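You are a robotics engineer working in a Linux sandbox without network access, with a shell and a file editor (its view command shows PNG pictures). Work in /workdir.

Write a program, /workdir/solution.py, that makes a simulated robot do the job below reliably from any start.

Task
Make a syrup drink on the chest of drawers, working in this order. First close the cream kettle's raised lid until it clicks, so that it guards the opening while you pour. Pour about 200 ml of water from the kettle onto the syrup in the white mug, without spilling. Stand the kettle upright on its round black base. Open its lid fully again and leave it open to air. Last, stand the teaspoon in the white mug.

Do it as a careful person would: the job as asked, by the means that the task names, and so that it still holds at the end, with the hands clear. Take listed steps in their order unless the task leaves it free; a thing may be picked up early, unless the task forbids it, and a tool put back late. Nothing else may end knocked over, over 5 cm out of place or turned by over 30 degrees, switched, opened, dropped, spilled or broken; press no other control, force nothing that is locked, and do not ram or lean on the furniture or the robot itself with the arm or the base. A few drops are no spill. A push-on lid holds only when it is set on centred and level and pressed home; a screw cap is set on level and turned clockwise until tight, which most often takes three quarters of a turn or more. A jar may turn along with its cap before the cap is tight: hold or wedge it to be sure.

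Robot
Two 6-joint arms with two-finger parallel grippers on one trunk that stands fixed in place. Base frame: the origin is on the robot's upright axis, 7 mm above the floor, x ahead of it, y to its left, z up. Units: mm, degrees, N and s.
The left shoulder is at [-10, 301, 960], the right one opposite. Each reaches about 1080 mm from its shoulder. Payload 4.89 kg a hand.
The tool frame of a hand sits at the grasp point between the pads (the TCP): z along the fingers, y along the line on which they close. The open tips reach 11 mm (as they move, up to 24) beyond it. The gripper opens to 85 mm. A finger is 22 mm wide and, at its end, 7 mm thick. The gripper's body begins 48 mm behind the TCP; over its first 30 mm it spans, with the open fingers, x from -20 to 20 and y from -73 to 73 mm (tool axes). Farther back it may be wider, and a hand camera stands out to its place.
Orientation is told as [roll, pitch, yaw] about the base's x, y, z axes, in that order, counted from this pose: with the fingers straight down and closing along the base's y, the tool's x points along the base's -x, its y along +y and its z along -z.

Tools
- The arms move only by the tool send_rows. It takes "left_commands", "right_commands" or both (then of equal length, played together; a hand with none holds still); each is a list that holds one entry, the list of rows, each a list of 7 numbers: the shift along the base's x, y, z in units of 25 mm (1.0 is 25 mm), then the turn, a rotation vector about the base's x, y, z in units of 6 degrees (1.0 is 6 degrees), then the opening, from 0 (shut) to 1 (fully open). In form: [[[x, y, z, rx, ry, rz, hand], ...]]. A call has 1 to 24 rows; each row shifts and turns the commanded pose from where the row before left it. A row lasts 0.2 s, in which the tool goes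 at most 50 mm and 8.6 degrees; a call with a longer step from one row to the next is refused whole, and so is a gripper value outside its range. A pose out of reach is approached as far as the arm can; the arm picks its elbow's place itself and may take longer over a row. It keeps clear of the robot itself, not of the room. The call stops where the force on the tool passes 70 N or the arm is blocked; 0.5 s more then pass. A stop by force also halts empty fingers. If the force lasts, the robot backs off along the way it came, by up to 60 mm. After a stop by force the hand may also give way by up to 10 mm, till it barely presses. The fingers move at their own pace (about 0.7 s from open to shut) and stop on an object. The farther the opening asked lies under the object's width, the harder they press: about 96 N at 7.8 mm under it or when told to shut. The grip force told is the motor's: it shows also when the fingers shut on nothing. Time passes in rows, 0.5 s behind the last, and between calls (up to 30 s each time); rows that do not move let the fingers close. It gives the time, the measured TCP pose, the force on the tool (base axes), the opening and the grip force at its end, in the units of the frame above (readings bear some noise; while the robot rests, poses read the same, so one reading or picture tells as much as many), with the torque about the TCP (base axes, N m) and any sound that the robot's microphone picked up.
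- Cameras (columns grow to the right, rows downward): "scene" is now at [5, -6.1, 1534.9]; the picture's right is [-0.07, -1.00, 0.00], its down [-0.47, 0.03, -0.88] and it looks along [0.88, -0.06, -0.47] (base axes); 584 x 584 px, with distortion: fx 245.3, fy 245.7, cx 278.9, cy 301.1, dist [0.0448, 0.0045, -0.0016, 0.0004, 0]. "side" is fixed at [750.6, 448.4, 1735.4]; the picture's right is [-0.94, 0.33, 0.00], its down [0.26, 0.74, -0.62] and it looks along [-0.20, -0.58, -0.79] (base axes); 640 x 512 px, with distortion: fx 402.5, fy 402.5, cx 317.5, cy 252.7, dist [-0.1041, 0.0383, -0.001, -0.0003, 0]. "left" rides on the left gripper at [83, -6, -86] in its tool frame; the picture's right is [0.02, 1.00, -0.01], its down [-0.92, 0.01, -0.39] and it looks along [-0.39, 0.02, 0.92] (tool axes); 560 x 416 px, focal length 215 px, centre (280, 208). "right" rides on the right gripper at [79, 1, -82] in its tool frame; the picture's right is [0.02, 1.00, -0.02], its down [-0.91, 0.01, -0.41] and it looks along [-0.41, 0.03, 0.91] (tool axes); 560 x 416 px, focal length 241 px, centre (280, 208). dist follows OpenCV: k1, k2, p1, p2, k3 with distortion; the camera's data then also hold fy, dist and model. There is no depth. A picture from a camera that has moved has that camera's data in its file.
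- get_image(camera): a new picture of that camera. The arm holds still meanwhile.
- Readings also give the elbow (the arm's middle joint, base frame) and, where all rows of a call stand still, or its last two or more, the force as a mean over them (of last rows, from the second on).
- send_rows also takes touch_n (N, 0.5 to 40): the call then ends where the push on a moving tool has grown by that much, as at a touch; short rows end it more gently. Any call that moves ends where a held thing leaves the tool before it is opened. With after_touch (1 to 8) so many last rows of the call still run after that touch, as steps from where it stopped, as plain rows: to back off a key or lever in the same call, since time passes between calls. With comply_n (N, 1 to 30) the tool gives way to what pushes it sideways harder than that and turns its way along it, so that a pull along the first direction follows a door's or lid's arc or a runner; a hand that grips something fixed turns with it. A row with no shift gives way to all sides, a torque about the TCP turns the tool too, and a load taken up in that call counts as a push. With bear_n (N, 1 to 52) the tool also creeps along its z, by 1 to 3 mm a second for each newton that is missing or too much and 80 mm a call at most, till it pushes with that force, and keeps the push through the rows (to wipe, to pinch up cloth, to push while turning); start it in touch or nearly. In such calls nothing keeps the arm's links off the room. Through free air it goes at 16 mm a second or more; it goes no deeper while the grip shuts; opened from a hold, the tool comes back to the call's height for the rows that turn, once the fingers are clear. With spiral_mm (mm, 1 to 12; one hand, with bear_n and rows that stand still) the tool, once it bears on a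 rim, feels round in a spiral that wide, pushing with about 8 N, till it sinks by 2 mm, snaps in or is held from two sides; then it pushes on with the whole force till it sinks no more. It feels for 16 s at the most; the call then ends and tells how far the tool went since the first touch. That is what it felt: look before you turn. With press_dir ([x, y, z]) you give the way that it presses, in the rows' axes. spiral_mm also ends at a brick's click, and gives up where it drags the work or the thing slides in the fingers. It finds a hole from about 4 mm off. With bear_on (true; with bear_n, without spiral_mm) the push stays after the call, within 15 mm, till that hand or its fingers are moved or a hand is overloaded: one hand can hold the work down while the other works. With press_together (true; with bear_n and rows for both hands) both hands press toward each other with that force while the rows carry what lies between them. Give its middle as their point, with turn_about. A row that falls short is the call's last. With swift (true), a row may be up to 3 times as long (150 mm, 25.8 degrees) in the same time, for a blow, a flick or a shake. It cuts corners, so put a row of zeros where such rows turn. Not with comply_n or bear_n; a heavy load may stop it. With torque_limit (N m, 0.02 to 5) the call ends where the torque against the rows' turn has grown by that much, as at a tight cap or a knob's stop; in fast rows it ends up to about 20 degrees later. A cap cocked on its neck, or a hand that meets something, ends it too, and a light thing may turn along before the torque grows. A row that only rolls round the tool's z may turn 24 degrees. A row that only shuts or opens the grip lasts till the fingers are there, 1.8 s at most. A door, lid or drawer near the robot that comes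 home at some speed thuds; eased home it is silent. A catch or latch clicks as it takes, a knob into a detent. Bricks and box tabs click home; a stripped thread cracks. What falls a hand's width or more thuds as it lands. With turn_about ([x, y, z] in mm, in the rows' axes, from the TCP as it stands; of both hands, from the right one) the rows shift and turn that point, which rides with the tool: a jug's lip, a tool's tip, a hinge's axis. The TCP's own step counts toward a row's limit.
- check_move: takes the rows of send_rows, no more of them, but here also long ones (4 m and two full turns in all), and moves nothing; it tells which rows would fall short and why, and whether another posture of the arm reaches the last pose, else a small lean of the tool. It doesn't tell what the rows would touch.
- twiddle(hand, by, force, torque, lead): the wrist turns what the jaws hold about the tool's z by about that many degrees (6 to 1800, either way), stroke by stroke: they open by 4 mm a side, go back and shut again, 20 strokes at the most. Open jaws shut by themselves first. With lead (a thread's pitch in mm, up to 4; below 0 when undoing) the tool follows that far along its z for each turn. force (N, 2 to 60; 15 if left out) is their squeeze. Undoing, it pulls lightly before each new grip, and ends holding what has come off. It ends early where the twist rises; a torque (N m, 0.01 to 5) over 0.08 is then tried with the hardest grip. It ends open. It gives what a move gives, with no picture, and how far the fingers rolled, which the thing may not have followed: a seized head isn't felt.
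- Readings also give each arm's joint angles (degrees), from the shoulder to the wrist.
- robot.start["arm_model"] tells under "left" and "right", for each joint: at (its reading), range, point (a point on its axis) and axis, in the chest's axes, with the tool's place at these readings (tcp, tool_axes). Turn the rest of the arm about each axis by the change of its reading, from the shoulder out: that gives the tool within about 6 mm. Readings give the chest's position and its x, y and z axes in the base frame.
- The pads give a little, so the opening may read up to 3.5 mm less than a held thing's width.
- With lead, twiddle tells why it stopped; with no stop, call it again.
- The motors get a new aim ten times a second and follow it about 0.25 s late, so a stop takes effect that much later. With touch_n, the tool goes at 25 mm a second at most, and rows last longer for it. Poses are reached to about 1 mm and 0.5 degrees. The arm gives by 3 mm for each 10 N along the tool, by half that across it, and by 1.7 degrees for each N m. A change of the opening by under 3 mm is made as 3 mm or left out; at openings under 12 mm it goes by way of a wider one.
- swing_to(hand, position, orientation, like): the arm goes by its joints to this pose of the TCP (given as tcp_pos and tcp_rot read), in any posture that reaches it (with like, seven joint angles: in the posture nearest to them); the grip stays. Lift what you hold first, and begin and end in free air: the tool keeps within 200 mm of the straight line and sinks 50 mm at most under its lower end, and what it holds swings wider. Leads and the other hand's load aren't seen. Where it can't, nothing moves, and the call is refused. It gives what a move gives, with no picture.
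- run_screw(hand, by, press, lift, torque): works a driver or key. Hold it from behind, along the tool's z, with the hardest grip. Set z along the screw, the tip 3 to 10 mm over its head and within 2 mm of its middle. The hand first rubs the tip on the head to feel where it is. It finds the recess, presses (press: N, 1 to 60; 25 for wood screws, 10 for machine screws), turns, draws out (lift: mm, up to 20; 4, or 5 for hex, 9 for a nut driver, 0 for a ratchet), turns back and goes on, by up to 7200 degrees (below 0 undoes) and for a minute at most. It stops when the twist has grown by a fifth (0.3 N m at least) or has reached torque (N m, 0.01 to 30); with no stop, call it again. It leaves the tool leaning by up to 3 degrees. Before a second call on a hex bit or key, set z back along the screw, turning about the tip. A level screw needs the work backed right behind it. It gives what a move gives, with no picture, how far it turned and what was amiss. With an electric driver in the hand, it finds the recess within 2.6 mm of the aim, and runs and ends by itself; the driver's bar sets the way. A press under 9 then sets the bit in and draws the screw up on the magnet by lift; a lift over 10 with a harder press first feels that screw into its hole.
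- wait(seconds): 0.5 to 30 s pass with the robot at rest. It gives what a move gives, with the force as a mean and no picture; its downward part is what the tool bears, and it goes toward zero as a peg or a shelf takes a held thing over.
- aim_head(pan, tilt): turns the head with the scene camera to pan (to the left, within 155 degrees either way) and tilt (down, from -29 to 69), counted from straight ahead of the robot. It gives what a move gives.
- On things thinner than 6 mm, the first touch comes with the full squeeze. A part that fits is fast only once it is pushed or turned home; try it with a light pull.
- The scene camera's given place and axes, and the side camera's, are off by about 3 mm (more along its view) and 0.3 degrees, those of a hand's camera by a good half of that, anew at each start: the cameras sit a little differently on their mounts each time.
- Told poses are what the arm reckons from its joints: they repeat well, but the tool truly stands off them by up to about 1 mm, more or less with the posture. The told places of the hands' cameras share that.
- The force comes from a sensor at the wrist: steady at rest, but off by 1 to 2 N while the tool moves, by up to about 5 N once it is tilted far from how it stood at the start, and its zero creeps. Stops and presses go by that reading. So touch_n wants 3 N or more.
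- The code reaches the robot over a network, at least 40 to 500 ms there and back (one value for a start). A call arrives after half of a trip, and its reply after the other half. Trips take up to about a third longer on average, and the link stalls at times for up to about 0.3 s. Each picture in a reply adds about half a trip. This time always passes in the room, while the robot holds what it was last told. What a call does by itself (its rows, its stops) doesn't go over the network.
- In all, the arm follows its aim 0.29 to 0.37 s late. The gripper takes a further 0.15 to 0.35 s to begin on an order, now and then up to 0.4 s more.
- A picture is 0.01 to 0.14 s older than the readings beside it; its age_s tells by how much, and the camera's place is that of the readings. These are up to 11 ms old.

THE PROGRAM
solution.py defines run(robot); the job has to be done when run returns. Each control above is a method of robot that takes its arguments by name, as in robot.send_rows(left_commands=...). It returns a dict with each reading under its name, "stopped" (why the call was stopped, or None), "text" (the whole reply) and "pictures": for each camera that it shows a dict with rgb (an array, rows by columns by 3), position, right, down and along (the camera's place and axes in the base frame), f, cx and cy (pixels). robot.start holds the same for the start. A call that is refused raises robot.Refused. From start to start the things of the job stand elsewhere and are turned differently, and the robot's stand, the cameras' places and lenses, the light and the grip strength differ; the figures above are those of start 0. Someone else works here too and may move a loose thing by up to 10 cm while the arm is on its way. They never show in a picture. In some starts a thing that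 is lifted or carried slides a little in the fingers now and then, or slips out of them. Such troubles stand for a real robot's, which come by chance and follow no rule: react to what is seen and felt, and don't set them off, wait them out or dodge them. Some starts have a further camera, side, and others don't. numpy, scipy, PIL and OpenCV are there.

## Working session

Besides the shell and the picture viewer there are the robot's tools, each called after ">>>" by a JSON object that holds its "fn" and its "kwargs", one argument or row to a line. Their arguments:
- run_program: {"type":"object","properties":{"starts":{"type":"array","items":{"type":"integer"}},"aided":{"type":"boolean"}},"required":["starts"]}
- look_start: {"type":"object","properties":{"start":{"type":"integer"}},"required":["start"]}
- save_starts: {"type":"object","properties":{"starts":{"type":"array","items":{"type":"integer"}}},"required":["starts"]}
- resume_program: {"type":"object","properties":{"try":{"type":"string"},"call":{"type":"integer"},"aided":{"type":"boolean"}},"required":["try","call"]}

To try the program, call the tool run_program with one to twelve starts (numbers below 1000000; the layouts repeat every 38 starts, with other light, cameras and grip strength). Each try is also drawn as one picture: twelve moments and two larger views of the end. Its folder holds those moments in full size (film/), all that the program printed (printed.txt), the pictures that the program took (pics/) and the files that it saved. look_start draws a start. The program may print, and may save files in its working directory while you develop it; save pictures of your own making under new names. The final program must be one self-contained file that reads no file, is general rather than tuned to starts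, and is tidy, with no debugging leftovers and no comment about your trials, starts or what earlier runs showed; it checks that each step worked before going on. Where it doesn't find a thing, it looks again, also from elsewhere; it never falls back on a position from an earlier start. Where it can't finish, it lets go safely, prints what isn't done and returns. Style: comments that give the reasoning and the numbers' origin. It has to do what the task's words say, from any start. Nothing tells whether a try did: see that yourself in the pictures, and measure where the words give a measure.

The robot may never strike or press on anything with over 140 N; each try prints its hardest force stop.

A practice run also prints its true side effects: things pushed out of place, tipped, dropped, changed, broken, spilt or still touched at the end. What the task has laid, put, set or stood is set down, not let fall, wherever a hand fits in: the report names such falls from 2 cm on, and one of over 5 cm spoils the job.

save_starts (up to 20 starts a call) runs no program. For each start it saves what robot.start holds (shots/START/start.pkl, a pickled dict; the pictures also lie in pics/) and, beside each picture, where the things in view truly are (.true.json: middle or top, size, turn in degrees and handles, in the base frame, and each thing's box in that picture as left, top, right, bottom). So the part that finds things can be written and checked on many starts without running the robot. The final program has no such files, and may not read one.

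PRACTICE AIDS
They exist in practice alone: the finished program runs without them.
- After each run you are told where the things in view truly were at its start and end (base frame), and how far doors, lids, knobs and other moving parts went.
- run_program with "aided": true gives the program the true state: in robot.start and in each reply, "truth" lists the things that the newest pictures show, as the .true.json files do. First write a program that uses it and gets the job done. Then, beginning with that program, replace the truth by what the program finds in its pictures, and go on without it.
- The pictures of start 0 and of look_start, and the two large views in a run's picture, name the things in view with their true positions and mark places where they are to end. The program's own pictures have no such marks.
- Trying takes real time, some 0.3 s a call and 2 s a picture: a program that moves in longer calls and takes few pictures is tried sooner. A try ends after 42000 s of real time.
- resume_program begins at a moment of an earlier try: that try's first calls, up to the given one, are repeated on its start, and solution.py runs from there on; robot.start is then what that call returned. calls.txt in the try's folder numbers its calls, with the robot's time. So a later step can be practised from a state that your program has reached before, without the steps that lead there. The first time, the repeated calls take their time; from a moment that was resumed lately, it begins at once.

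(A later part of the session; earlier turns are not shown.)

```bash
cd /workdir && sed -n 285,300p src/g_job.py; cat src/a_geom.py src/b_arm.py dev/aid.py dev/main.py dev/L.sh
```

```text
                self.travel("left", pose, FULL_OPENING)
                return
        raise Unfinished("there is no place from which to watch the mug")

    def read_level(self):
        """The level in the mug; None while a stream runs, for that washes the colour out."""
        view, = self.room.behind(self.look("left"), "kettle")
        mug = self.room.mug.fitted([view], upright(6), (9, 6, 4, 2.5, 2))
        if mug.match < 0.5 or np.linalg.norm(mug.place - self.room.mug.place) > 7:
            log('mug', mug.match, mug.place - self.room.mug.place)
            raise Disturbed("the mug was moved")
        self.room.mug = mug
        level = liquid_level(view, mug)
        log('level', round(self.room.kettle.tilt, 1), level and round(level, 1), round(mug.match, 2), round(DBG[-1], 2))
        return level

import copy
import functools
import itertools

import cv2
import numpy as np
from scipy import ndimage
from scipy.spatial.transform import Rotation

# ---------------------------------------------------------------------------
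# Geometry. Lengths are in mm and angles in degrees; a pose is a 4 x 4 matrix.
# ---------------------------------------------------------------------------

X, Y, Z = np.eye(3)


class Unfinished(Exception):
    """A step cannot be done or did not work."""


class Disturbed(Unfinished):
    """A thing was moved or slipped: the step can be taken up again after a new look."""


def unit(v):
    v = np.asarray(v, float)
    return v / (np.linalg.norm(v, axis=-1, keepdims=True) + 1e-12)


def heading(angle):
    """Level unit vector(s) at this angle from the x axis."""
    a = np.radians(angle)
    return np.stack([np.cos(a), np.sin(a), np.zeros_like(a)], -1)


def bearing(v):
    return float(np.degrees(np.arctan2(v[1], v[0])))


def shift(v):
    pose = np.eye(4)
    pose[:3, 3] = v
    return pose


def turn(rotvec, about=(0, 0, 0)):
    """Turn by a rotation vector about a point."""
    pose = np.eye(4)
    pose[:3, :3] = Rotation.from_rotvec(rotvec, degrees=True).as_matrix()
    pose[:3, 3] = about - pose[:3, :3] @ about
    return pose


def apply(pose, points):
    return np.asarray(points, float) @ pose[:3, :3].T + pose[:3, 3]


def difference(a, b):
    """Shift and rotation vector that lead from pose a to pose b."""
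    rotvec = Rotation.from_matrix(b[:3, :3] @ a[:3, :3].T).as_rotvec(degrees=True)
    return b[:3, 3] - a[:3, 3], rotvec


def between(a, b, share):
    move, rotvec = difference(a, b)
    return shift(move * share) @ turn(rotvec * share, a[:3, 3]) @ a


def length(poses):
    return np.linalg.norm(np.diff([pose[:3, 3] for pose in poses], axis=0), axis=1).sum()


def tool_pose(place, yaw=0, dip=90, point=(0, 0, 0)):
    """Tool pose that puts `point` (tool axes) at `place`. The fingers point
    towards `yaw`, `dip` under the level; the camera is below or behind them."""
    down = np.diag([-1.0, 1, -1, 1])
    return shift(place) @ turn(Z * yaw) @ turn(Y * (dip - 90)) @ down @ shift(-np.asarray(point, float))


def backed(pose, distance):
    """The tool pose drawn back along its fingers."""
    return pose @ shift(-Z * distance)


# ---------------------------------------------------------------------------
# The arms. Link lengths and ranges are those of robot.start["arm_model"]; only
# the starting posture (elbow up, wrist not flipped) is used.
# ---------------------------------------------------------------------------

HANDS = ("left", "right")
SIDE = {"left": -1, "right": 1}
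OTHER = {"left": "right", "right": "left"}
UPPER_ARM, FOREARM, WRIST_OFFSET, WRIST_LINK, TOOL_LENGTH = 425.0, 392.2, 134.0, 100.0, 242.0
FULL_OPENING = 85.0
# Narrower than the true ranges, to keep off the stops, the stretched elbow and
# the wrist's singular posture.
JOINT_RANGE = np.array([[-120, 120], [-60, 90], [14, 158], [-50, 266], [18, 162], [-172, 172]])


def shoulder(hand):
    return np.array([60.0, -420.0 * SIDE[hand], 960.0])


def joints_for(hand, pose):
    """Joint angles that reach a tool pose, or None if it is out of range."""
    side, along = SIDE[hand], pose[:3, 2]
    wrist = pose[:3, 3] - TOOL_LENGTH * along - shoulder(hand)
    radius = np.hypot(*wrist[:2])
    if radius < 1.5 * WRIST_OFFSET:
        return None
    azimuth = np.arctan2(wrist[1], wrist[0]) - side * np.arcsin(WRIST_OFFSET / radius)
    ahead = heading(np.degrees(azimuth))
    across = np.cross(Z, ahead)
    link = unit(np.cross(along, across))
    out, up = (wrist - WRIST_LINK * link) @ ahead, wrist[2] - WRIST_LINK * link[2]
    elbow = np.arccos(np.clip((out**2 + up**2 - UPPER_ARM**2 - FOREARM**2) / (2 * UPPER_ARM * FOREARM), -1, 1))
    lift = np.arctan2(out, up) - np.arctan2(FOREARM * np.sin(elbow), UPPER_ARM + FOREARM * np.cos(elbow))
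    roll = np.arctan2(np.cross(pose[:3, 0], link) @ along, -link @ pose[:3, 0])
    joints = np.degrees([side * azimuth, lift, elbow, lift + elbow + np.arctan2(link[2], link @ ahead),
                         np.arccos(np.clip(side * along @ across, -1, 1)), side * roll])
    return joints if np.all((joints > JOINT_RANGE[:, 0]) & (joints < JOINT_RANGE[:, 1])) else None


def arm_chain(hand, joints):
    """Tool pose and the arm's centre line, from the upper arm to the wrist."""
    side = SIDE[hand]
    _, lift, elbow, pitch, swing, roll = np.radians(joints)
    ahead = heading(side * joints[0])
    inward = side * np.cross(Z, ahead)
    knee = shoulder(hand) + UPPER_ARM * (np.sin(lift) * ahead + np.cos(lift) * Z)
    cuff = knee + FOREARM * (np.sin(lift + elbow) * ahead + np.cos(lift + elbow) * Z)
    pitch -= lift + elbow
    link = np.cos(pitch) * ahead + np.sin(pitch) * Z
    wrist = cuff + WRIST_OFFSET * inward + WRIST_LINK * link
    along = np.cos(swing) * inward + np.sin(swing) * (np.sin(pitch) * ahead - np.cos(pitch) * Z)
    first = -np.cos(roll) * link - side * np.sin(roll) * np.cross(along, link)
    pose = shift(wrist + TOOL_LENGTH * along)
    pose[:3, :3] = np.c_[first, np.cross(along, first), along]
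    return pose, [knee + WRIST_OFFSET * inward, knee, cuff, cuff + WRIST_OFFSET * inward, wrist]


def arm_balls(hand, joints, opening):
    """Balls (x, y, z, radius) that cover an arm. The gripper's outline is the
    one given for the robot; housings and camera are sized from pictures."""
    pose, chain = arm_chain(hand, joints)
    half = opening / 2
    knuckle = 64 + 0.22 * half
    corners = [(11, half + 8, z) for z in (23, 5, -13)] + [(14, half + 25, -22)]
    corners += [(20, y, z) for y in (knuckle / 3, knuckle) for z in (-48, -78)]
    tool = [(sx * x, sy * y, z, 0) for x, y, z in corners for sx in (-1, 1) for sy in (-1, 1)]
    inside = [(half + 4, z, 4) for z in (19, 7, -5)] + [(half + 12, -25, 12), (knuckle - 19, -62, 19), (18, -64, 20)]
    tool += [(0, sy * y, z, radius) for y, z, radius in inside for sy in (-1, 1)]
    tool += [(0, 0, z, 42) for z in (-110, -145, -180, -215, -258)]
    tool += [(86, 0, -96, 29), (55, 0, -112, 18)]  # the camera and its bracket
    tool = np.array(tool, float)
    tool[:, :3] = apply(pose, tool[:, :3])
    links = [np.c_[np.linspace(a, b, count), np.linspace(*radii, count)] for a, b, count, radii
             in zip(chain, chain[1:], (3, 10, 5, 4), ((65, 65), (55, 44), (48, 48), (48, 46)))]
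    return np.vstack([tool] + links)


def ball_gap(a, b):
    return (np.linalg.norm(a[:, None, :3] - b[None, :, :3], axis=2) - a[:, None, 3] - b[None, :, 3]).min()


class Arms:
    """Sends eased paths as rows and keeps track of the commanded poses."""

    ROW_TIME, MAX_ROWS = 0.2, 24

    def __init__(self, robot):
        self.robot = robot
        self.reply = robot.start
        self.pose = {hand: self.measured(hand) for hand in HANDS}
        self.opening = {hand: min(self.gap(hand), FULL_OPENING) for hand in HANDS}

    def measured(self, hand):
        roll, pitch, yaw = self.reply[hand + "_tcp_rot"]
        angles = turn(Z * yaw) @ turn(Y * pitch) @ turn(X * roll)
        return shift(self.reply[hand + "_tcp_pos"]) @ angles @ tool_pose((0, 0, 0))

    def joints(self, hand):
        return np.delete(self.reply[hand + "_joint angles"], 2)  # the third reading is no joint

    def balls(self, hand):
        return arm_balls(hand, self.joints(hand), self.gap(hand))

    def gap(self, hand):
        return self.reply[hand + "_finger_gap"]

    def force(self, hand):
        return np.array(self.reply.get(hand + "_mean force", self.reply[hand + "_force"]))

    def heard(self, sound):
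        return sound in str(self.reply.get("heard", ""))

    def wait(self, seconds):
        self.reply = self.robot.wait(seconds=seconds)

    def send(self, tracks, **options):
        """One call with a row for each pose of each hand. Tells why it stopped, if it did."""
        for hand, poses in tracks.items():
            rows = []
            for pose in poses:
                move, rotvec = difference(self.pose[hand], pose)
                rows.append(np.r_[move / 25, rotvec / 6, self.opening[hand] / FULL_OPENING].tolist())
                self.pose[hand] = pose
            options[hand + "_commands"] = [rows]
        self.reply = self.robot.send_rows(**options)
        if self.reply["stopped"]:
            for hand in tracks:
                self.pose[hand] = self.measured(hand)
        return self.reply["stopped"]

    def move(self, hand, poses, speed=160, spin=28, opening=None):
        """Follows the poses at a mean speed (mm/s) and spin (degrees/s). Each
        call starts and ends softly, so water stays calm and pictures sharp."""
        if opening is not None:
            self.opening[hand] = opening
        poses = [self.pose[hand]] + list(poses)
        legs = [difference(a, b) for a, b in zip(poses, poses[1:])]
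        times = np.cumsum([0] + [max(np.linalg.norm(move) / speed, np.linalg.norm(rotvec) / spin, 1e-6)
                                 for move, rotvec in legs])
        calls = int(np.ceil(times[-1] / (self.ROW_TIME * self.MAX_ROWS)))
        rows = int(np.ceil(times[-1] / (self.ROW_TIME * calls)))
        pace = np.minimum(np.minimum(np.arange(1, rows + 1), np.arange(rows, 0, -1)), 2.5)
        for call in range(calls):
            at = np.interp((call + np.cumsum(pace) / pace.sum()) * times[-1] / calls, times, range(len(poses)))
            leg = np.minimum(at.astype(int), len(legs) - 1)
            stopped = self.send({hand: [between(poses[i], poses[i + 1], a - i) for i, a in zip(leg, at)]})
            if stopped:
                return stopped
        return None

    def grip(self, hand, opening):
        """Sets the opening, waits for the fingers and gives the gap reached."""
        self.opening[hand] = opening
        self.send({hand: [self.pose[hand]] * 2})
        return self.gap(hand)

    def feel(self, hand, way, force, step=1.5):
        """Creeps along `way` and tells whether the push grew by `force`."""
        rows = int(np.clip(np.ceil(np.linalg.norm(way) / step), 1, self.MAX_ROWS))
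        poses = [shift(way * (i + 1) / rows) @ self.pose[hand] for i in range(rows)]
        return bool(self.send({hand: poses}, touch_n=force))


import pickle
np.set_printoptions(precision=1,suppress=True,linewidth=200)
def log(*a):
    with open('log.txt','a') as f: print(*a,file=f)
TRUTH={}
class Spy:
    """dev wrapper: logs calls, saves pictures with truth"""
    def __init__(s,r):
        s.r=r; s.start=r.start; s.Refused=r.Refused; s.n=0; s.last=r.start; s.note(r.start); s.tag=''; s.quiet=False
    def note(s,r):
        for t in r.get('truth') or []: TRUTH[t['name']]=t
    def __getattr__(s,name):
        def call(**k):
            r=getattr(s.r,name)(**k); s.n+=1; s.note(r)
            if name=='get_image':
                p=dict(r['pictures'][k['camera']]); p['truth']=dict(TRUTH); p['read']={a:v for a,v in s.last.items() if a not in('pictures','truth','text')}; p['cam']=k['camera']; p['t']=r.get('t')
                p['rgb']=cv2.imencode('.png',p['rgb'])[1]
                pickle.dump(p,open(f'p{s.n:03d}_{k["camera"]}_{s.tag}.pkl','wb'))
            else:
                s.last=r
                ex=[l[:90] for l in r['text'].split('\n') if not l.startswith(('t:','left_','right_','chest','head','left joints','right joints','stops so'))]
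                for h in HANDS:
                    if not s.quiet and (h+'_commands' in k or (name=='wait' and h=='right')):
                        log(f'  #{s.n}',r['t'],h[0],r[h+'_tcp_pos'],'F',r.get(h+'_mean force',r[h+'_force']),'g',r[h+'_finger_gap'],round(r[h+'_gripper_force']),*ex)
            return r
        return call
def true_kettle(T):
    s=T['kettle']['size'][0]/219; y=T['kettle']['yaw']+180
    o=np.array(T['kettle']['centre'])+32*s*heading(y); o[2]=T['kettle']['foot_top_z'][0]
    return shift(o)@turn(Z*y),s
def true_mug(T):
    m=T['mug']; c=np.array(m['centre'])-(m['size'][0]-m['size'][1])/2*heading(m['yaw']); c[2]=m['foot_top_z'][1]; return c
DBG=[]
SKIP=()
def HOLDERR(seen):
    k=TRUTH.get('kettle')
    return k and ((seen.at((-32,0,97.5))-k['centre']).round().tolist(),round(seen.tilt-k['tilt'],1))
def WEIGH(job,n=3):
    if not n: return
    A=job.arms; p=A.pose['right']; w=[]; job.robot.quiet=True
    for i in range(n):
        A.send({'right':[shift(Z*2)@p,p,p,p,p]}); w.append(-A.force('right')[2])
    job.robot.quiet=False; log('WEIGH',round(np.mean(w),2),round(np.std(w),2))
_sv=Job.survey
def survey(self):
    _sv(self)
    if 'pour' in SKIP: self.room.level=11+200e3/np.pi/35**2/self.room.scale**3
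Job.survey=survey
def run(robot):
    Job(Spy(robot)).work()
# compact log
sed -e 's/, /,/g; s/; the commanded pose is now.*//; s/\.[0-9]\([],]\)/\1/1; s/\.[0-9]\([],]\)/\1/1; s/\.[0-9]\([],]\)/\1/1' | cut -c1-${W:-150}
```

```bash
cd /workdir && cat src/c_view.py src/e_room.py
```

```text
# ---------------------------------------------------------------------------
# Pictures. A thing is first searched for by trying its pattern at many places,
# then measured by fitting its outline to the edges in all views at once.
# ---------------------------------------------------------------------------

CAMERAS = ("left", "right", "scene")
# The stated errors of each camera's place (mm) and axes (degrees).
CAMERA_DOUBT = np.repeat([[1.7, 0.17], [1.7, 0.17], [3.5, 0.3]], 3, axis=1)
# Weights of red, green and blue that make a thing stand out from the brown wood.
LIGHT, STEEL, SYRUP = (0.3, 0.4, 0.3), (-0.85, 0.2, 0.9), (0.5, 0.5, -1)
BLUE, PINK, YELLOW = (-1.2, 0, 1.2), (2.2, -4, 2.0), (1.0, 1.3, -2.0)


def hidden(points, eye, balls):
    """Whether a ball lies on the line of sight to each point."""
    covered = np.zeros(points.shape[:-1], bool)
    rays, distance = unit(points - eye), np.linalg.norm(points - eye, axis=-1)
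    for ball in balls:
        centre = ball[:3] - eye
        along = rays @ centre
        covered |= (along > 0) & (along < distance) & (centre @ centre - along**2 < ball[3]**2)
    return covered


class View:
    """A picture with its camera and what of the robot stands in its way:
    balls, and for a hand's camera the pose and opening of its own gripper."""

    def __init__(self, camera, picture, balls, tool=None, opening=0.0):
        self.camera, self.balls, self.tool, self.opening = camera, balls, tool, opening
        self.eye = np.array(picture["position"], float)
        self.axes = np.array([picture["right"], picture["down"], picture["along"]], float)
        self.focal = np.array([picture["f"], picture.get("fy", picture["f"])])
        self.centre = np.array([picture["cx"], picture["cy"]]) - 0.5  # as array indices
        self.lens = picture.get("dist", np.zeros(5))
        # Differences of logarithms depend neither on the light nor on the colour
        # cast. The 8 grey levels added keep the grain in black things small.
        self.tone = np.log(cv2.GaussianBlur(np.asarray(picture["rgb"], np.float32), (0, 0), 0.6) + 8)
        self.light = self.channel(LIGHT)

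    def channel(self, weights):
        return self.tone @ np.float32(weights)

    def pixel_size(self, points):
        return np.linalg.norm(points - self.eye, axis=-1) / self.focal[0]

    def project(self, points):
        local = (points - self.eye) @ self.axes.T
        x, y = np.moveaxis(local[..., :2] / np.maximum(local[..., 2:], 1.0), -1, 0)
        k1, k2, p1, p2, k3 = self.lens
        r = np.minimum(x * x + y * y, 4.0)
        gain = 1 + r * (k1 + r * (k2 + r * k3)) + 2 * p1 * y + 2 * p2 * x
        return np.stack([x * gain + p2 * r, y * gain + p1 * r], -1) * self.focal + self.centre

    def sees(self, points):
        pixels = self.project(points)
        seen = np.all((pixels > 2) & (pixels < np.array(self.light.shape[::-1]) - 3), axis=-1)
        if self.tool is not None:
            # Where the line of sight crosses the near and the far face of the fingers.
            eye, points_here = (apply(np.linalg.inv(self.tool), p) for p in (self.eye, points))
            rays = (points_here - eye) / np.maximum(eye[0] - points_here[..., :1], 1e-3)
            for face in (14, -14):
                _, y, z = np.moveaxis(eye + rays * (eye[0] - face), -1, 0)
                outside = np.abs(y) - self.opening / 2
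                seen &= (z > 26) | ((z > -42) & (outside < -2)) | (outside > 12 + np.maximum(0, -5 - z) * 2.5)
        return seen & ~hidden(points, self.eye, self.balls)

    def sample(self, image, points):
        """The image's values at a table (rows by columns) of points."""
        pixels = np.clip(self.project(points), -1e4, 1e4).astype(np.float32)
        blocks = np.array_split(pixels, len(pixels) // 30000 + 1)  # OpenCV's size limit
        return np.concatenate([cv2.remap(image, block, None, cv2.INTER_LINEAR, borderMode=cv2.BORDER_REPLICATE)
                               for block in blocks])

    def pattern(self, image, places, spots):
        """The image's values at spots (towards the camera, sideways, up) round each place."""
        towards = unit((self.eye - places) * (1, 1, 0))
        axes = np.stack([towards, np.cross(Z, towards), np.broadcast_to(Z, towards.shape)], axis=1)
        return self.sample(image, places[:, None] + spots @ axes)

    def edges(self, points, brighter, reach, colour=LIGHT):
        """How far off each point the nearest strong step towards `brighter` lies, and its contrast."""
        size = self.pixel_size(points)[:, None]
        share = np.linspace(-1, 1, 41)
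        reach = np.maximum(reach, 2.5 * size)
        half = np.maximum(0.8 * size, reach / 20)
        image = np.exp(self.channel(colour))
        dark, bright = (self.sample(image, points[:, None] + (reach * share + side)[..., None] * brighter[:, None])
                        for side in (-half, half))
        best = np.argmax((bright - dark) * (1 - 0.4 * share**2), axis=1)
        contrast = np.log(bright / dark)[np.arange(len(points)), best]
        return reach[:, 0] * share[best], np.where(np.abs(share[best]) < 1, contrast, 0)


def grid(*ranges):
    return np.stack(np.meshgrid(*ranges, indexing="ij"), -1).astype(float)


def ring(radius, height, angles):
    return np.asarray(radius)[..., None] * heading(np.asarray(angles, float)) + np.asarray(height)[..., None] * Z


def edge(points, brighter, shown=True):
    """Outline rows: point, direction of the edge, direction to its brighter side."""
    rows = np.c_[points, np.gradient(points, axis=0), np.broadcast_to(brighter, points.shape)]
    return rows[np.broadcast_to(shown, len(rows))]


def flanks(centres, radii, eye, light):
    """The two outlines of a light or dark round body, as seen from the eye."""
    steps = np.gradient(centres, axis=0)
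    along, radii = unit(steps), np.broadcast_to(radii, len(centres))
    slope = np.gradient(radii) / np.linalg.norm(steps, axis=1)
    height = np.sum((eye - centres) * along, axis=1)
    level = eye - centres - height[:, None] * along
    cos = np.clip((radii + slope * height) / np.linalg.norm(level, axis=1), -1, 1)[:, None]
    outwards = [cos * unit(level) + side * np.sqrt(1 - cos**2) * np.cross(along, unit(level)) for side in (-1, 1)]
    return np.vstack([edge(centres + radii[:, None] * out, -out if light else out, np.abs(cos[:, 0]) < 0.9)
                      for out in outwards])


class Thing:
    """A pose and a scale for a shape whose outline(eye) is known at scale 1."""

    def __init__(self, outline, pose, scale, colour=LIGHT):
        self.outline, self.pose, self.scale, self.colour = outline, pose, scale, colour
        self.match = 0.0

    @property
    def place(self):
        return self.pose[:3, 3]

    @property
    def yaw(self):
        return bearing(self.pose[:3, 0])

    @property
    def tilt(self):
        return float(np.degrees(np.arccos(min(self.pose[2, 2], 1.0))))

    def at(self, points):
        return apply(self.pose, np.asarray(points, float) * self.scale)

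    def moved(self, pose):
        return Thing(self.outline, pose, self.scale, self.colour)

    def seen_edges(self, view):
        """Points of the outline in sight, with the direction across it to the brighter side."""
        rows = self.outline(apply(np.linalg.inv(self.pose), view.eye) / self.scale)
        rows = rows[view.sees(self.at(rows[:, :3]))]
        points, along, brighter = self.at(rows[:, :3]), *(rows[:, i:i + 3] @ self.pose[:3, :3].T for i in (3, 6))
        across = unit(np.cross(along, points - view.eye))
        return points, across * np.sign(np.sum(across * brighter, axis=1))[:, None]

    def fitted(self, views, freedom, reaches=(14, 9, 6, 4, 2.5, 2), frame=None):
        """The thing moved onto the edges. `freedom` tells how far its place, turn
        and scale may be off, along and about the base's axes or those of `frame`.
        The cameras' errors are solved for as well, which weighs the views
        fairly. `match` is the share of the outline found."""
        thing = self.moved(self.pose)
        doubt = np.r_[freedom, CAMERA_DOUBT.ravel()] + 1e-6
        total = np.zeros(len(doubt))
        for reach in reaches:
            normal, right_side, hits = np.diag(doubt**-2), -total / doubt**2, [np.zeros(5)]
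            axes, pivot = (np.eye(3), thing.place) if frame is None else (frame[:3, :3], frame[:3, 3])
            for view in views:
                points, across = thing.seen_edges(view)
                if len(points) == 0:
                    continue
                arm, first = points - pivot, 7 + 6 * CAMERAS.index(view.camera)
                slopes = np.zeros((len(points), len(doubt)))
                slopes[:, :7] = np.c_[across @ axes, np.radians(np.cross(arm, across)) @ axes, np.sum(arm * across, axis=1)]
                slopes[:, first:first + 6] = np.c_[across @ view.axes.T,
                                                   np.radians(np.cross(points - view.eye, across)) @ view.axes.T]
                expected = points + across * (slopes[:, 7:] @ total[7:])[:, None]
                offset, contrast = view.edges(expected, across, reach, self.colour)
                noise = np.hypot(0.7 * view.pixel_size(points), 0.7)
                weight = np.clip(contrast / 0.1 - 0.5, 0, 1) / (1 + (offset / np.maximum(noise, reach / 2))**2)**2
                normal += slopes.T * (weight / noise**2) @ slopes
                right_side += slopes.T @ (weight / noise**2 * offset)
                hits.append((contrast > 0.06) & (np.abs(offset) < 1.5 * noise))
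            step = np.linalg.solve(normal, right_side)
            total += step
            thing.pose = shift(axes @ step[:3]) @ turn(axes @ step[3:6], pivot) @ thing.pose
            thing.scale *= 1 + step[6]
            thing.match = np.concatenate(hits).mean()
        return thing


# ---------------------------------------------------------------------------
# The workplace as it was last seen, and the room that is left in it.
# ---------------------------------------------------------------------------

# Radius and height of what else stands on the chest.
OTHERS = {"flask": (39, 266), "tin": (55, 117), "bottle": (34, 215), "tumbler": (41, 93)}
# Colour, radius, lower and upper end of the part by which each is found.
COLOURED = {"flask": (BLUE, 37, 8, 160), "tin": (PINK, 44, 0, 114), "bottle": (YELLOW, 15, 200, 213)}
SOLID = -np.inf  # the inner radius of a post that has no bore


class Room:
    def __init__(self, kettle, top, wall):
        self.kettle, self.top, self.wall, self.scale = kettle, top, wall, kettle.scale
        self.base = Thing(base_outline, kettle.pose @ shift(-FOOT_HEIGHT * kettle.scale * Z), kettle.scale)
        self.lid = LID_OPEN
        self.mug = self.spoon = None
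        self.level = 0.0  # of the drink in the mug
        self.others = {}

    def set_lid(self, angle):
        self.lid = angle
        self.kettle.outline = functools.partial(kettle_outline, shut=angle < 5)

    def kettle_raised(self):
        """Whether the kettle stands at the height of its base rather than on the bare top."""
        return self.kettle.place[2] - self.top[2, 3] > FOOT_HEIGHT / 2

    def table(self, step):
        """A grid of places on the chest's top."""
        depth, width = TOP_SIZE * self.scale / 2
        return apply(self.top, grid(np.arange(-depth, depth, step), np.arange(-width, width, step), 0)[:, :, 0])

    def places(self, step):
        return self.table(step).reshape(-1, 3)

    def posts(self, without=()):
        """Upright tubes: place, outer radius, inner radius, height."""
        posts = [(place, OTHERS[name][0], SOLID, OTHERS[name][1]) for name, place in self.others.items()]
        posts.append((self.base.place, BASE_RADIUS, SOLID, BASE_HEIGHT))
        posts.append((apply(self.top, (-30, 820 * self.scale, 0)), 200, SOLID, 420))  # the fan on the desk at the left
        if self.mug is not None and "mug" not in without:
            posts += [(self.mug.place, MUG_RADIUS, MUG_BORE, MUG_HEIGHT), (self.mug.place, MUG_BORE, SOLID, self.level),
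                      (self.mug.at(49 * X), 10, SOLID, 86), (self.mug.at(67 * X), 10, SOLID, 80)]
        if self.spoon is not None and "spoon" not in without:
            posts += [(self.spoon.at(along * X), 16, SOLID, 14) for along in (-54, -27, 0, 27, 54)]
        return np.array([np.r_[place, np.multiply(sizes, self.scale)] for place, *sizes in posts])

    def offsets(self, balls, without):
        """How far the middle of each ball lies beside and above each post."""
        posts = self.posts(without)
        apart = np.linalg.norm(balls[:, None, :2] - posts[:, :2], axis=2)
        return np.maximum(apart - posts[:, 3], posts[:, 4] - apart), balls[:, 2:3] - posts[:, 2] - posts[:, 5]

    def gap(self, balls, without=()):
        """The least distance from the balls to anything but the things named."""
        beside, above = self.offsets(balls, without)
        ahead, left, up = apply(np.linalg.inv(self.top), balls[:, :3]).T
        gaps = [np.hypot(np.maximum(beside, 0), np.maximum(above, 0)).min(axis=1),
                TOP_SIZE[0] * self.scale / 2 + 15 - ahead, self.wall + left]  # the chest stands at the back wall
        if "top" not in without:
            gaps.append(up)
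        gap = (np.min(gaps, axis=0) - balls[:, 3]).min()
        return gap if "kettle" in without else min(gap, ball_gap(balls, kettle_balls(self.kettle, self.lid)))

    def rise(self, balls, margin):
        """How far the balls have to go up to pass over everything by this margin."""
        beside, above = self.offsets(balls, ())
        radius = balls[:, 3:] + margin
        over_posts = np.sqrt(np.maximum(radius**2 - np.maximum(beside, 0)**2, 0)) - above
        return max(over_posts[beside < radius].max(initial=0), (self.top[2, 3] + radius - balls[:, 2:3]).max())

    def behind(self, views, *names):
        """The views with what lies behind these things masked."""
        balls = [post_balls(self.others[name], *np.multiply(OTHERS[name], self.scale))
                 for name in names if name in self.others]
        if "kettle" in names:
            heights = np.linspace(30, 170, 6)
            balls.append(np.c_[self.kettle.at(heights[:, None] * Z), body_radius(heights) * self.scale])
            balls.append(np.c_[self.kettle.at(ring((58, 71, 58), RIM_HEIGHT - 4, (-13, 0, 13))), np.full(3, 14)])
        if "mug" in names and self.mug is not None:
            balls.append(post_balls(self.mug.place, 44 * self.scale, MUG_HEIGHT * self.scale))
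        views = [copy.copy(view) for view in views]
        for view in views:
            view.balls = np.vstack([view.balls] + balls)
        return views

    def find_mug(self, views):
        mug = search_mug(self.behind(views, "kettle"), self.places(7), self.scale)
        self.mug = mug or self.mug
        return mug is not None

    def find_spoon(self, views):
        views = self.behind(views, "kettle", "mug", *COLOURED)
        self.spoon = search_spoon(views, self.places(4), self.scale)
        return self.spoon is not None

    def find_others(self, views):
        """Tells whether all were seen. One that was not stays where it was last seen."""
        views, seen = self.behind(views, "kettle", "mug"), 0
        for name in OTHERS:
            if name in COLOURED:
                colour, *sizes = COLOURED[name]
                places = self.places(5)
                if name in self.others:  # nobody moves a thing by over 100 mm
                    places = places[np.linalg.norm(places - self.others[name], axis=1) < 115]
                place = search_coloured(views, self.table(20), places, colour, *np.multiply(sizes, self.scale))
            else:
                close = [view for view in views if view.camera in HANDS]
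                place = search_tumbler(self.behind(close, *COLOURED), self.table(2), self.scale)
            if place is not None:
                self.others[name], seen = place, seen + 1
        return seen == len(OTHERS)

    def update(self, views):
        """Looks for the standing things again and tells whether the mug was seen."""
        found = self.find_mug(views)
        self.find_others(views)
        return found
```

```bash
cd /workdir && cat src/d_things.py src/f_worker.py
```

```text
# ---------------------------------------------------------------------------
# The things' shapes at scale 1, measured in close pictures. All share one
# scale. Origins lie under the middle; x points to the kettle's spout, the mug's
# handle and the spoon's bowl.
# ---------------------------------------------------------------------------

TOP_SIZE = np.array([448.0, 798.0])  # of the chest of drawers
BASE_RADIUS, BASE_HEIGHT = 89.5, 23.0
FOOT_HEIGHT = 16.0  # of the kettle on its base, whose plug reaches into the foot
RIM_HEIGHT = 195.0
LIP = np.array([81.0, 0, RIM_HEIGHT])
HINGE = np.array([-62.0, 0, 199])
KNOB, KNOB_WIDTH = np.array([12.5, 0, 223]), 23.0  # with the lid shut
LID_RADIUS, LID_OPEN = 60.3, 82.0
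HANDLE = np.array([(-72, 0, 178), (-84, 0, 180), (-96, 0, 180.5), (-108, 0, 177.5), (-117, 0, 168), (-121, 0, 156),
                   (-122, 0, 140), (-123, 0, 124), (-124, 0, 108), (-125, 0, 92), (-126, 0, 76),
                   (-126, 0, 61), (-121, 0, 49), (-111, 0, 42.5), (-99, 0, 39), (-88, 0, 36.5)])
HANDLE_RADIUS = 11.0
MUG_RADIUS, MUG_BORE, MUG_HEIGHT = 39.3, 35.0, 95.0
SPOON_HALF = 70.0
ROUND = np.arange(0, 360, 10.0)


def body_radius(height):
    return np.interp(height, (22, RIM_HEIGHT), (79.2, 60.8))


def spout_bulge(angle):
    return 20 * np.exp(-(((angle + 180) % 360 - 180) / 17)**2)


def lid_turn(angle):
    return turn(-Y * angle, HINGE)


def kettle_outline(eye, shut=False):
    heights = np.linspace(25, 160, 12)
    body = np.c_[heights[:, None] * Z, body_radius(heights)]

    def on_body(height, angle, brighter, proud=0.0):
        points = ring(body_radius(height) + proud, height, angle)
        facing = np.sum((unit(points * (1, 1, 0)) + 0.11 * Z) * unit(eye - points), axis=1)
        return edge(points, brighter, facing > 0.2)

    handle = flanks(HANDLE, HANDLE_RADIUS, eye, light=False)
    rim = np.arange(-21, 22, 2.0) if shut else np.r_[-126:-30:12, -30:30:4, 30:130:12].astype(float)
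    cover, above = np.arange(40, 321, 10.0), eye[2] > RIM_HEIGHT + 40
    return np.vstack([
        flanks(body[:, :3], body[:, 3], eye, light=True),
        handle[~hidden(handle[:, :3], eye, body + (0, 0, 0, 2))],
        on_body(16.4, ROUND, Z),  # the black foot
        on_body(np.linspace(40, 135, 8), 87.6, -X, 0.9),  # the gauge's side and top
        on_body(144.6, np.linspace(78, 85, 3), Z, 0.9),
        edge(ring(55.8 + spout_bulge(rim), RIM_HEIGHT, rim), heading(rim), above),
        edge(ring(LID_RADIUS, HINGE[2], cover), heading(cover), above and shut)])


def kettle_balls(kettle, lid):
    """Balls that line the kettle's skin, with the lid at this angle."""
    height, angle = grid(np.linspace(7, RIM_HEIGHT - 6, 13), np.arange(0, 360, 15)).reshape(-1, 2).T
    body = ring(body_radius(height) - 7 + spout_bulge(angle) * np.clip((height - 150) / 39, 0, 1)**2, height, angle)
    cover = np.vstack([ring(50, 199, np.arange(45, 320, 30)), ring(25, 204, np.arange(0, 360, 60)), KNOB])
    switch = ring([88, 104, 118], 23, 120)
    parts = ((body, 8), (HANDLE, HANDLE_RADIUS), (apply(lid_turn(lid), cover), 11), (switch, 12))
    return np.vstack([np.c_[kettle.at(points), np.full(len(points), radius)] for points, radius in parts])


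def base_outline(eye):
    near = heading(ROUND) @ eye > BASE_RADIUS
    return np.vstack([edge(ring(BASE_RADIUS - 0.5, 0.0, ROUND), heading(ROUND), near),
                      edge(ring(BASE_RADIUS - 3, FOOT_HEIGHT - 1, ROUND), heading(ROUND), ~near)])


def mug_outline(eye):
    outwards = heading(ROUND)
    return np.vstack([flanks(np.linspace(12, 85, 7)[:, None] * Z, MUG_RADIUS, eye, light=True),
                      edge(ring(38.0, 4.5, ROUND), Z, outwards @ eye > 60),
                      edge(ring(39.8, MUG_HEIGHT, ROUND), -outwards, outwards @ eye < 25),
                      edge(ring(35.9, MUG_HEIGHT, ROUND), outwards, outwards @ eye > 25)])


def spoon_point(along, across=0.0):
    """A point of the lying spoon; its handle rises from the top to the neck."""
    height = np.interp(along, (-70, 14, 28, 70), (2, 13, 11, 8))
    return np.stack(np.broadcast_arrays(along, across, height), -1)


def spoon_outline(eye):
    along, angles = np.linspace(-64, 16, 11), np.linspace(-135, 135, 15)
    bowl = heading(angles) * (22.5, 14.3, 0)
    parts = [edge(spoon_point(along, side * np.interp(along, (-60, 16), (5, 2.7))), -side * Y) for side in (-1, 1)]
    return np.vstack(parts + [edge(spoon_point(47.5 + bowl[:, 0], bowl[:, 1]), -heading(angles)),
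                              edge(spoon_point(-SPOON_HALF, np.array([-2.0, 2.0])), X)])


# ---------------------------------------------------------------------------
# Finding things. Each search gives None where nothing fits well enough.
# ---------------------------------------------------------------------------

def upright(place, yaw=0.0, height=0.0, scale=0.0):
    """Freedom of a fit for a thing that stands level."""
    return place, place, height, 0, 0, yaw, scale


def best_match(things, least):
    best = max(things, key=lambda thing: thing.match, default=None)
    return best if best is not None and best.match >= least else None


def search_kettle(views):
    """A light body between a black base and a dark top, anywhere within reach."""
    places = np.array([grid(np.arange(480, 1020, 14), np.arange(-550, 550, 14), height).reshape(-1, 3)
                       for height in range(700, 940, 15)])
    body = np.vstack([ring(body_radius(height), height, (-55, -20, 20, 55)) for height in (30, 80, 130, 175)])
    dark = (ring(83, -2, np.linspace(-60, 60, 6)), ring(35, RIM_HEIGHT, np.arange(0, 360, 60)))

    def score(view, level):
        light = np.sort(view.pattern(view.light, level, body), axis=1)[:, 2:10].mean(axis=1)  # skips the gauge
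        step = light - np.maximum(*(view.pattern(view.light, level, spots).mean(axis=1) for spots in dark))
        return np.where(view.sees(level + 100 * Z), step, 0)

    def fit(place, yaw):
        kettle = Thing(kettle_outline, shift(place) @ turn(Z * yaw), 1.0)
        return kettle.fitted(views, upright(20, 10, 20, 0.02), (20, 14, 9, 6, 4))

    scores = np.array([sum(score(view, level) for view in views) for level in places])
    leaders = [places[i, np.argmax(scores[i])] for i in np.argsort(-scores.max(axis=1))[:8]]
    turned = best_match([fit(place, yaw) for place in leaders[:2] for yaw in range(0, 360, 15)], 0)
    return best_match([fit(place, turned.yaw) for place in leaders], 0.6)


def straight_edges(views, origin, yaw, distances, span):
    """How well a straight edge across the direction `yaw` shows at each distance."""
    out = heading(yaw)
    points = origin + grid(distances, span) @ [out, np.cross(Z, out)]
    total, count = 0, 10
    for view in views:
        reach, seen = 1.2 * view.pixel_size(points)[..., None] * out, view.sees(points)
        step = view.sample(view.tone, points + reach) - view.sample(view.tone, points - reach)
        total += np.sum(np.tanh(2 * np.linalg.norm(step, axis=2)) * seen, axis=1)
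        count += seen.sum(axis=1)
    return total / count


def search_top(views, kettle):
    """Pose of the middle of the chest's top: two pairs of edges round the kettle."""
    def pair(origin, yaw, size, span):
        distances = np.arange(-size + 80, -80, 2)
        near, far = (straight_edges(views, origin, yaw, distances + more, span) for more in (0, size))
        score = near + ndimage.maximum_filter(far, 7)
        return score.max(), yaw, distances[np.argmax(score)] + size / 2

    depth, width = TOP_SIZE * kettle.scale
    middle = kettle.at(-FOOT_HEIGHT * Z)
    _, yaw, ahead = max(pair(middle, yaw, depth, np.arange(-200, 500, 25)) for yaw in np.arange(-25, 25, 0.5))
    middle += ahead * heading(yaw)
    middle += pair(middle, yaw + 90, width, np.arange(-200, 200, 15))[2] * heading(yaw + 90)
    return shift(middle) @ turn(Z * yaw)


def search_wall(views, top):
    """Distance from the top's middle to the wall on its right, by the edge of the 80 mm skirting."""
    distances = np.arange(TOP_SIZE[1] / 2 + 100, 1000, 3)
    score = straight_edges(views, np.r_[top[:2, 3], 80], bearing(top[:3, 0]) - 90, distances, np.arange(-900, -350, 25))
    return distances[np.argmax(score)]


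def agreed(views, places, height, score):
    """Mean of score(view) over the views that see this height over each place.
    The half vote added makes one view count for less than several."""
    seen = np.array([view.sees(places + height * Z) for view in views])
    return np.sum(seen * np.array([score(view) for view in views]), axis=0) / (seen.sum(axis=0) + 0.5)


def peaks(places, score, count, apart):
    """Indices of the best places that lie apart."""
    score, found = score.copy(), []
    for _ in range(count):
        found.append(np.argmax(score))
        score[np.linalg.norm(places - places[found[-1]], axis=1) < apart] = -np.inf
    return found


def search_coloured(views, wood, places, colour, radius, low, high):
    """Place of an upright round thing that has, between two heights, more of this colour than the wood."""
    def border(radius, inset):
        sides = [ring(radius, height, (90, 270)) for height in np.linspace(low, high, 4)]
        return np.vstack(sides + [ring(radius, low + inset, (-40, 0, 40)), ring(radius, high - inset, (140, 180, 220))])

    def score(view):
        image = view.channel(colour)
        image = np.clip(image - np.median(view.sample(image, wood)) - 0.5, 0, 1)
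        inside, beside = (view.pattern(image, places, spots).mean(axis=1)
                          for spots in (border(0.8 * radius, 3), border(1.2 * radius + 2, -3)))
        return inside - beside

    scores = agreed(views, places, (low + high) / 2, score)
    DBG.append(scores[peaks(places,scores,2,90)])
    return places[np.argmax(scores)] if scores.max() > 0.15 else None


def search_tumbler(views, table, scale):
    """Of the clear glass only the rim shows, as a thin dark ring. `table` is a
    2 mm grid of places; the views may disagree by one step of it."""
    places = table.reshape(-1, 3)

    def score(view):
        inner, rim, outer = (view.pattern(view.light, places, ring(radius, 91.5, ROUND[::2]) * scale)
                             for radius in (35, 38.5, 42))
        darkness = np.clip(np.minimum(inner, outer) - rim, -0.03, 0.05).mean(axis=1)
        return ndimage.maximum_filter(darkness.reshape(table.shape[:2]), 3).ravel()

    scores = agreed(views, places, 91.5 * scale, score)
    DBG.append(100*scores[peaks(places,scores,2,40)])
    return places[np.argmax(scores)] if scores.max() > 0.012 else None


def search_mug(views, places, scale):
    """A white ring and wall that are lighter than what lies beside them."""
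    inside = np.vstack([ring(37, MUG_HEIGHT, ROUND[::4]), ring(37, 20, (-50, 0, 50)), ring(37, 60, (-50, 0, 50))])
    beside = np.vstack([ring(52, MUG_HEIGHT, (100, 140, 180, 220, 260)), ring(52, 0, (-80, -40, 0, 40, 80))])

    def score(view):
        light, dark = (np.sort(view.pattern(view.light, places, spots * scale), axis=1) for spots in (inside, beside))
        return light[:, :10].mean(axis=1) - dark[:, 2:9].mean(axis=1)

    leaders = places[peaks(places, agreed(views, places, MUG_HEIGHT * scale, score), 3, 20)]
    mug = best_match([Thing(mug_outline, shift(place), scale).fitted(views, upright(10, height=1), (9, 6, 4, 2.5, 2))
                      for place in leaders], 0.6)
    if mug is None:
        return None
    yaws = np.arange(0, 360, 4.0)
    handle = mug.at(ring((52, 62, 70, 70, 60), (79, 74, 60, 44, 28), yaws[:, None]))
    lightness = 0
    for view in views:
        clear = view.sees(handle) & ~hidden(handle, view.eye, post_balls(mug.place, 41 * scale, MUG_HEIGHT * scale))
        values = view.sample(view.light, handle)
        lightness += np.sum(clear * (values - np.percentile(values, 30)), axis=1)
    mug.pose = mug.pose @ turn(Z * yaws[np.argmax(lightness)])
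    return mug


def post_balls(place, radius, height):
    heights = np.linspace(0.3 * radius, height - 0.3 * radius, int(2 * height / radius) + 1)
    return np.c_[place + heights[:, None] * Z, np.full(len(heights), radius)]


def search_spoon(views, places, scale):
    """A steel-grey bowl on the wood, and a handle that leads off it."""
    def score(view):
        image = view.channel(STEEL)
        around = np.sort(view.pattern(image, places, ring(30, 0, ROUND[::3])), axis=1)
        return view.pattern(image, places, ring(7, 8, ROUND[::6])).mean(axis=1) - around[:, 6:11].mean(axis=1)

    yaws, spoons = np.arange(0, 360, 2.0), []
    for bowl in places[peaks(places, agreed(views, places, 8, score), 6, 8)]:
        poses = [shift(bowl) @ turn(Z * yaw) @ shift(-47.5 * scale * X) for yaw in yaws]
        lines = [np.array([apply(pose, spoon_point(np.linspace(-62, 18, 12), across) * scale) for pose in poses])
                 for across in (0, -11, 11)]
        ridge = 0
        for view in views:
            middle, left, right = (view.sample(view.channel(STEEL), line) for line in lines)
            ridge += np.sum(view.sees(lines[0]) * np.clip(middle - np.maximum(left, right), 0, 0.3), axis=1)
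        spoon = Thing(spoon_outline, poses[np.argmax(ridge)], scale, STEEL)
        spoons.append(spoon.fitted(views, upright(8, 6, 1), (8, 6, 4, 2.5, 2)))
    return best_match(spoons, 0.6)


def search_base(views, base):
    """The base's round edge, within the 100 mm that it may have been moved."""
    def fit(offset):
        return base.moved(shift(offset) @ base.pose).fitted(views, upright(15))

    same = fit((0, 0, 0))
    DBG.append((same.match, same.place - base.place))
    if same.match > 0.65:
        return same
    offsets = grid(np.arange(-108, 109, 24), np.arange(-108, 109, 24), 0).reshape(-1, 3)
    return best_match([fit(offset) for offset in offsets], 0.65)


def lid_angle(view, kettle):
    """The raised lid's angle, by its black knob against the wall, or 0 if it is down."""
    angles = np.arange(45, 92, 0.5)
    knob = KNOB + np.array([(-7, 0, 2), (0, 0, 4), (7, 0, 2), (-7, 0, -2), (7, 0, -2)])
    beside = KNOB + np.array([(-7, 0, 10), (0, 0, 9), (7, 0, 10), (-17, 0, 4), (17, 0, 4)])
    dark, light = (view.sample(view.light, kettle.at([apply(lid_turn(angle), points) for angle in angles]))
                   for points in (knob, beside))
    score = ndimage.uniform_filter1d(light.min(axis=1) - dark.max(axis=1), 5)
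    DBG.append(score.max())
    return angles[np.argmax(score)] + 2.5 if score.max() > 0.15 else 0.0


def liquid_level(view, mug):
    """Height (at scale 1) of the drink's edge on the mug's far wall, or None.
    The syrup takes the blue out of the light, even when it is thinned."""
    heights = np.arange(-4, 90, 0.25)
    height, angle = np.moveaxis(grid(heights, np.arange(-70, 71, 4)), -1, 0)
    wall = mug.place + ring(MUG_BORE, height, bearing(mug.place - view.eye) + angle) * mug.scale
    reach = 2.5 * view.pixel_size(mug.place) * Z
    rim = mug.at(MUG_HEIGHT * Z)
    sight = view.eye - (wall - reach)
    entry = view.eye - sight * (view.eye[2] - rim[2]) / sight[..., 2:]
    seen = view.sees(wall) & (np.linalg.norm(entry - rim, axis=2) < (MUG_BORE - 3) * mug.scale)
    rows = seen.sum(axis=1) > 6
    if rows.sum() < len(rows) / 2:
        return None
    heights, wall, share = heights[rows], wall[rows], seen[rows] / seen[rows].sum(axis=1, keepdims=True)
    # Colour tells the drink from shadows, but it sets in only some mm under the edge.
    tint = np.sum(share * view.sample(view.channel(SYRUP), wall), axis=1)
    tint -= np.percentile(tint, 4)
    white = heights[(tint < 0.12) & (heights > heights[np.argmax(tint - heights / 500)])]
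    DBG.append(tint[heights < 70].max())
    if tint[heights < 70].max() < 0.17 or len(white) == 0:
        return None
    # The edge's middle is taken from the plain values; logarithms would shift it to the dark side.
    blue = np.exp(view.tone[..., 2])
    rise = np.sum(share * (view.sample(blue, wall + reach) - view.sample(blue, wall - reach)), axis=1)
    rise *= np.exp(-((heights - white[0] - 1) / 7)**4)
    weight = np.maximum(rise - 0.7 * rise.max(), 0)
    return float(weight @ heights / weight.sum()) if rise.max() > 0 else None


def spoon_in_mug(view, mug):
    """Whether the spoon's handle, 12 degrees of the rim wide, cuts a dark notch in the white ring."""
    angle, radius = np.moveaxis(grid(np.arange(0, 360, 2), np.arange(33, 41.5, 0.5)), -1, 0)
    rim = np.sort(view.sample(view.light, mug.at(ring(radius, MUG_HEIGHT, angle))), axis=1)[:, -6:].mean(axis=1)
    notch = np.minimum(np.roll(rim, 7), np.roll(rim, -7)) - ndimage.uniform_filter1d(rim, 2, mode="wrap")
    DBG.append(notch.max())
    return notch.max() > 0.16


# ---------------------------------------------------------------------------
# Looking and moving about.
# ---------------------------------------------------------------------------

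HAND_CAMERA = np.array([81.0, 0, -84])  # in the tool frame, within a few mm
# Both hands high and apart, out of the head camera's way, looking ahead.
PARKED = {"left": tool_pose((420, 380, 1280), -20), "right": tool_pose((400, -380, 1280))}


class Worker:
    def __init__(self, robot):
        self.robot, self.arms, self.room = robot, Arms(robot), None
        self.load = {hand: np.zeros((0, 4)) for hand in HANDS}  # balls in the tool frame

    def look(self, *cameras):
        views = []
        for camera in cameras:
            picture = self.robot.get_image(camera=camera)["pictures"][camera]
            balls = np.vstack([self.arms.balls(hand) for hand in HANDS if hand != camera])
            balls[:, 3] = np.maximum(balls[:, 3], 16)
            own = (self.arms.measured(camera), self.arms.gap(camera)) if camera in HANDS else ()
            views.append(View(camera, picture, balls, *own))
        return views

    def body(self, hand, pose, opening=None):
        """The balls of an arm and its load at this pose, or None if it is out of reach."""
        joints, load = joints_for(hand, pose), self.load[hand]
        if joints is None:
            return None
        arm = arm_balls(hand, joints, self.arms.opening[hand] if opening is None else opening)
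        return np.vstack([arm, np.c_[apply(pose, load[:, :3]), load[:, 3]]])

    def gap(self, hand, pose, opening=None, without=()):
        balls = self.body(hand, pose, opening)
        if balls is None:
            return -np.inf
        if "load" in without:
            balls = balls[:len(balls) - len(self.load[hand])]
        return min(np.inf if "arm" in without else ball_gap(balls, self.arms.balls(OTHER[hand])),
                   np.inf if self.room is None else self.room.gap(balls, without))

    def route(self, hand, goal, opening=None):
        """The shortest way that keeps clear: out from the start, across, and in to the goal."""
        start = self.arms.pose[hand]
        widest = max(self.arms.opening[hand], opening or 0)
        near_start, near_goal = (self.gap(hand, pose, widest) for pose in (start, goal))
        if near_start == -np.inf or near_goal < -3:
            return None

        def line(a, b):
            move, rotvec = difference(a, b)
            count = 2 + int(np.linalg.norm(move) / 15 + np.linalg.norm(rotvec) / 4)
            return [between(a, b, share) for share in np.linspace(0, 1, count)]

        def clear(pose):
            # 25 mm of room is asked for, less only while leaving or nearing a tight place.
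            left, ahead = (np.linalg.norm(pose[:3, 3] - end[:3, 3]) for end in (start, goal))
            return self.gap(hand, pose, widest) > min(25, near_start - 3 + left / 25, near_goal - 3 + ahead / 25)

        detours = grid((0, -90, -200), (0, 100 * SIDE[hand]), (0, 60, 150, 300)).reshape(-1, 3)
        legs = [[line(end, shift(detour) @ end) for detour in detours] for end in (start, goal)]
        free = functools.cache(lambda end, detour: all(map(clear, legs[end][detour])))
        pairs = itertools.product(range(len(detours)), repeat=2)
        for i, k in sorted(pairs, key=lambda pair: length(legs[0][pair[0]] + legs[1][pair[1]][::-1])):
            if not (free(0, i) and free(1, k)):
                continue
            out, back = legs[0][i], legs[1][k][::-1]
            # Across, the tool turns as the joints take it, so that the wrist never winds
            # up. Where the arm can, the fingers still keep to the straight line.
            first, last = joints_for(hand, out[-1]), joints_for(hand, back[0])
            count = len(line(out[-1], back[0])) + int(np.abs(last - first).max() / 10)
            bowed = np.array([arm_chain(hand, joints)[0] for joints in np.linspace(first, last, count)])
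            straight = bowed.copy()
            straight[:, :3, 3] = np.linspace(out[-1][:3, 3], back[0][:3, 3], count)
            for across in (straight, bowed):
                if all(map(clear, across)):
                    return [*out, *across, *back]
        return None

    def move(self, hand, poses, **options):
        stopped = self.arms.move(hand, poses, **options)
        if stopped:
            raise Disturbed(f"the {hand} arm was stopped: {stopped}")

    def travel(self, hand, goal, opening=None, **options):
        path = self.route(hand, goal, opening)
        if path is None:
            raise Unfinished(f"the {hand} arm has no clear way")
        self.move(hand, path, opening=opening, **options)

    def back_off(self, hand, distance):
        self.move(hand, [backed(self.arms.pose[hand], distance)], speed=80)

    def hover(self, hand, pose):
        """Takes a hand to a place to look from. If that is too far, it looks from further back."""
        for _ in range(12):
            if joints_for(hand, shift(10 * X) @ pose) is None:
                pose = shift(-10 * X) @ turn(-3 * Y, pose[:3, 3]) @ pose
        self.travel(hand, pose, None if len(self.load[hand]) else FULL_OPENING)

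    def overlook(self, ahead=-130, left=100):
        """Takes the left hand 400 mm over a place on the top: above the raised lid, the tallest thing."""
        self.hover("left", self.room.top @ tool_pose((ahead, left, 400), 0, 88))

    def find_kettle(self):
        """The kettle and the views that show it: first from afar, then from above."""
        for closer, pan in ((0, 0), (80, -20), (-60, 20)):
            for hand in HANDS:
                self.travel(hand, shift(closer * (X + SIDE[hand] * Y)) @ PARKED[hand], FULL_OPENING)
            self.arms.reply = self.robot.aim_head(pan=pan, tilt=42)
            views = self.look(*CAMERAS)
            kettle = search_kettle(views)
            if kettle is None:
                continue
            for hand, offset, dip in (("left", (-80, 260, 385), 85), ("right", (-80, 0, 385), 90),
                                      ("right", (-150, -70, 290), 48)):
                self.hover(hand, tool_pose(kettle.place + offset, 0, dip))
                views += self.look(hand)
            kettle = kettle.fitted(views, upright(20, 10, 20, 0.04))
            leaning = kettle.fitted(views, (8, 8, 8, 4, 4, 4, 0))  # as it does beside the base's plug
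            kettle = leaning if leaning.tilt > 2.5 and leaning.match > kettle.match else kettle
            if kettle.match > 0.7:
                return kettle, views
        raise Unfinished("no upright kettle was found")

    def scan(self, found):
        """Looks over the top with the left hand, from more places until found(views) holds."""
        views = []
        for ahead, left in ((-130, 250), (-130, 60), (-30, 160), (-200, 160), (-60, 320)):
            self.overlook(ahead, left)
            views = views[-2:] + self.look("left")
            if len(views) > 1 and found(views):
                return True
        return False

    def survey(self):
        kettle, views = self.find_kettle()
        top = search_top(views[3:5], kettle)
        room = self.room = Room(kettle, top, search_wall(views[1:2], top))
        self.scan(lambda seen: room.find_mug(seen + views[4:]) and room.find_others(seen + views[2:])
                  and room.find_spoon(seen))
        if room.mug is None:
            raise Unfinished("the white mug was not found")
```

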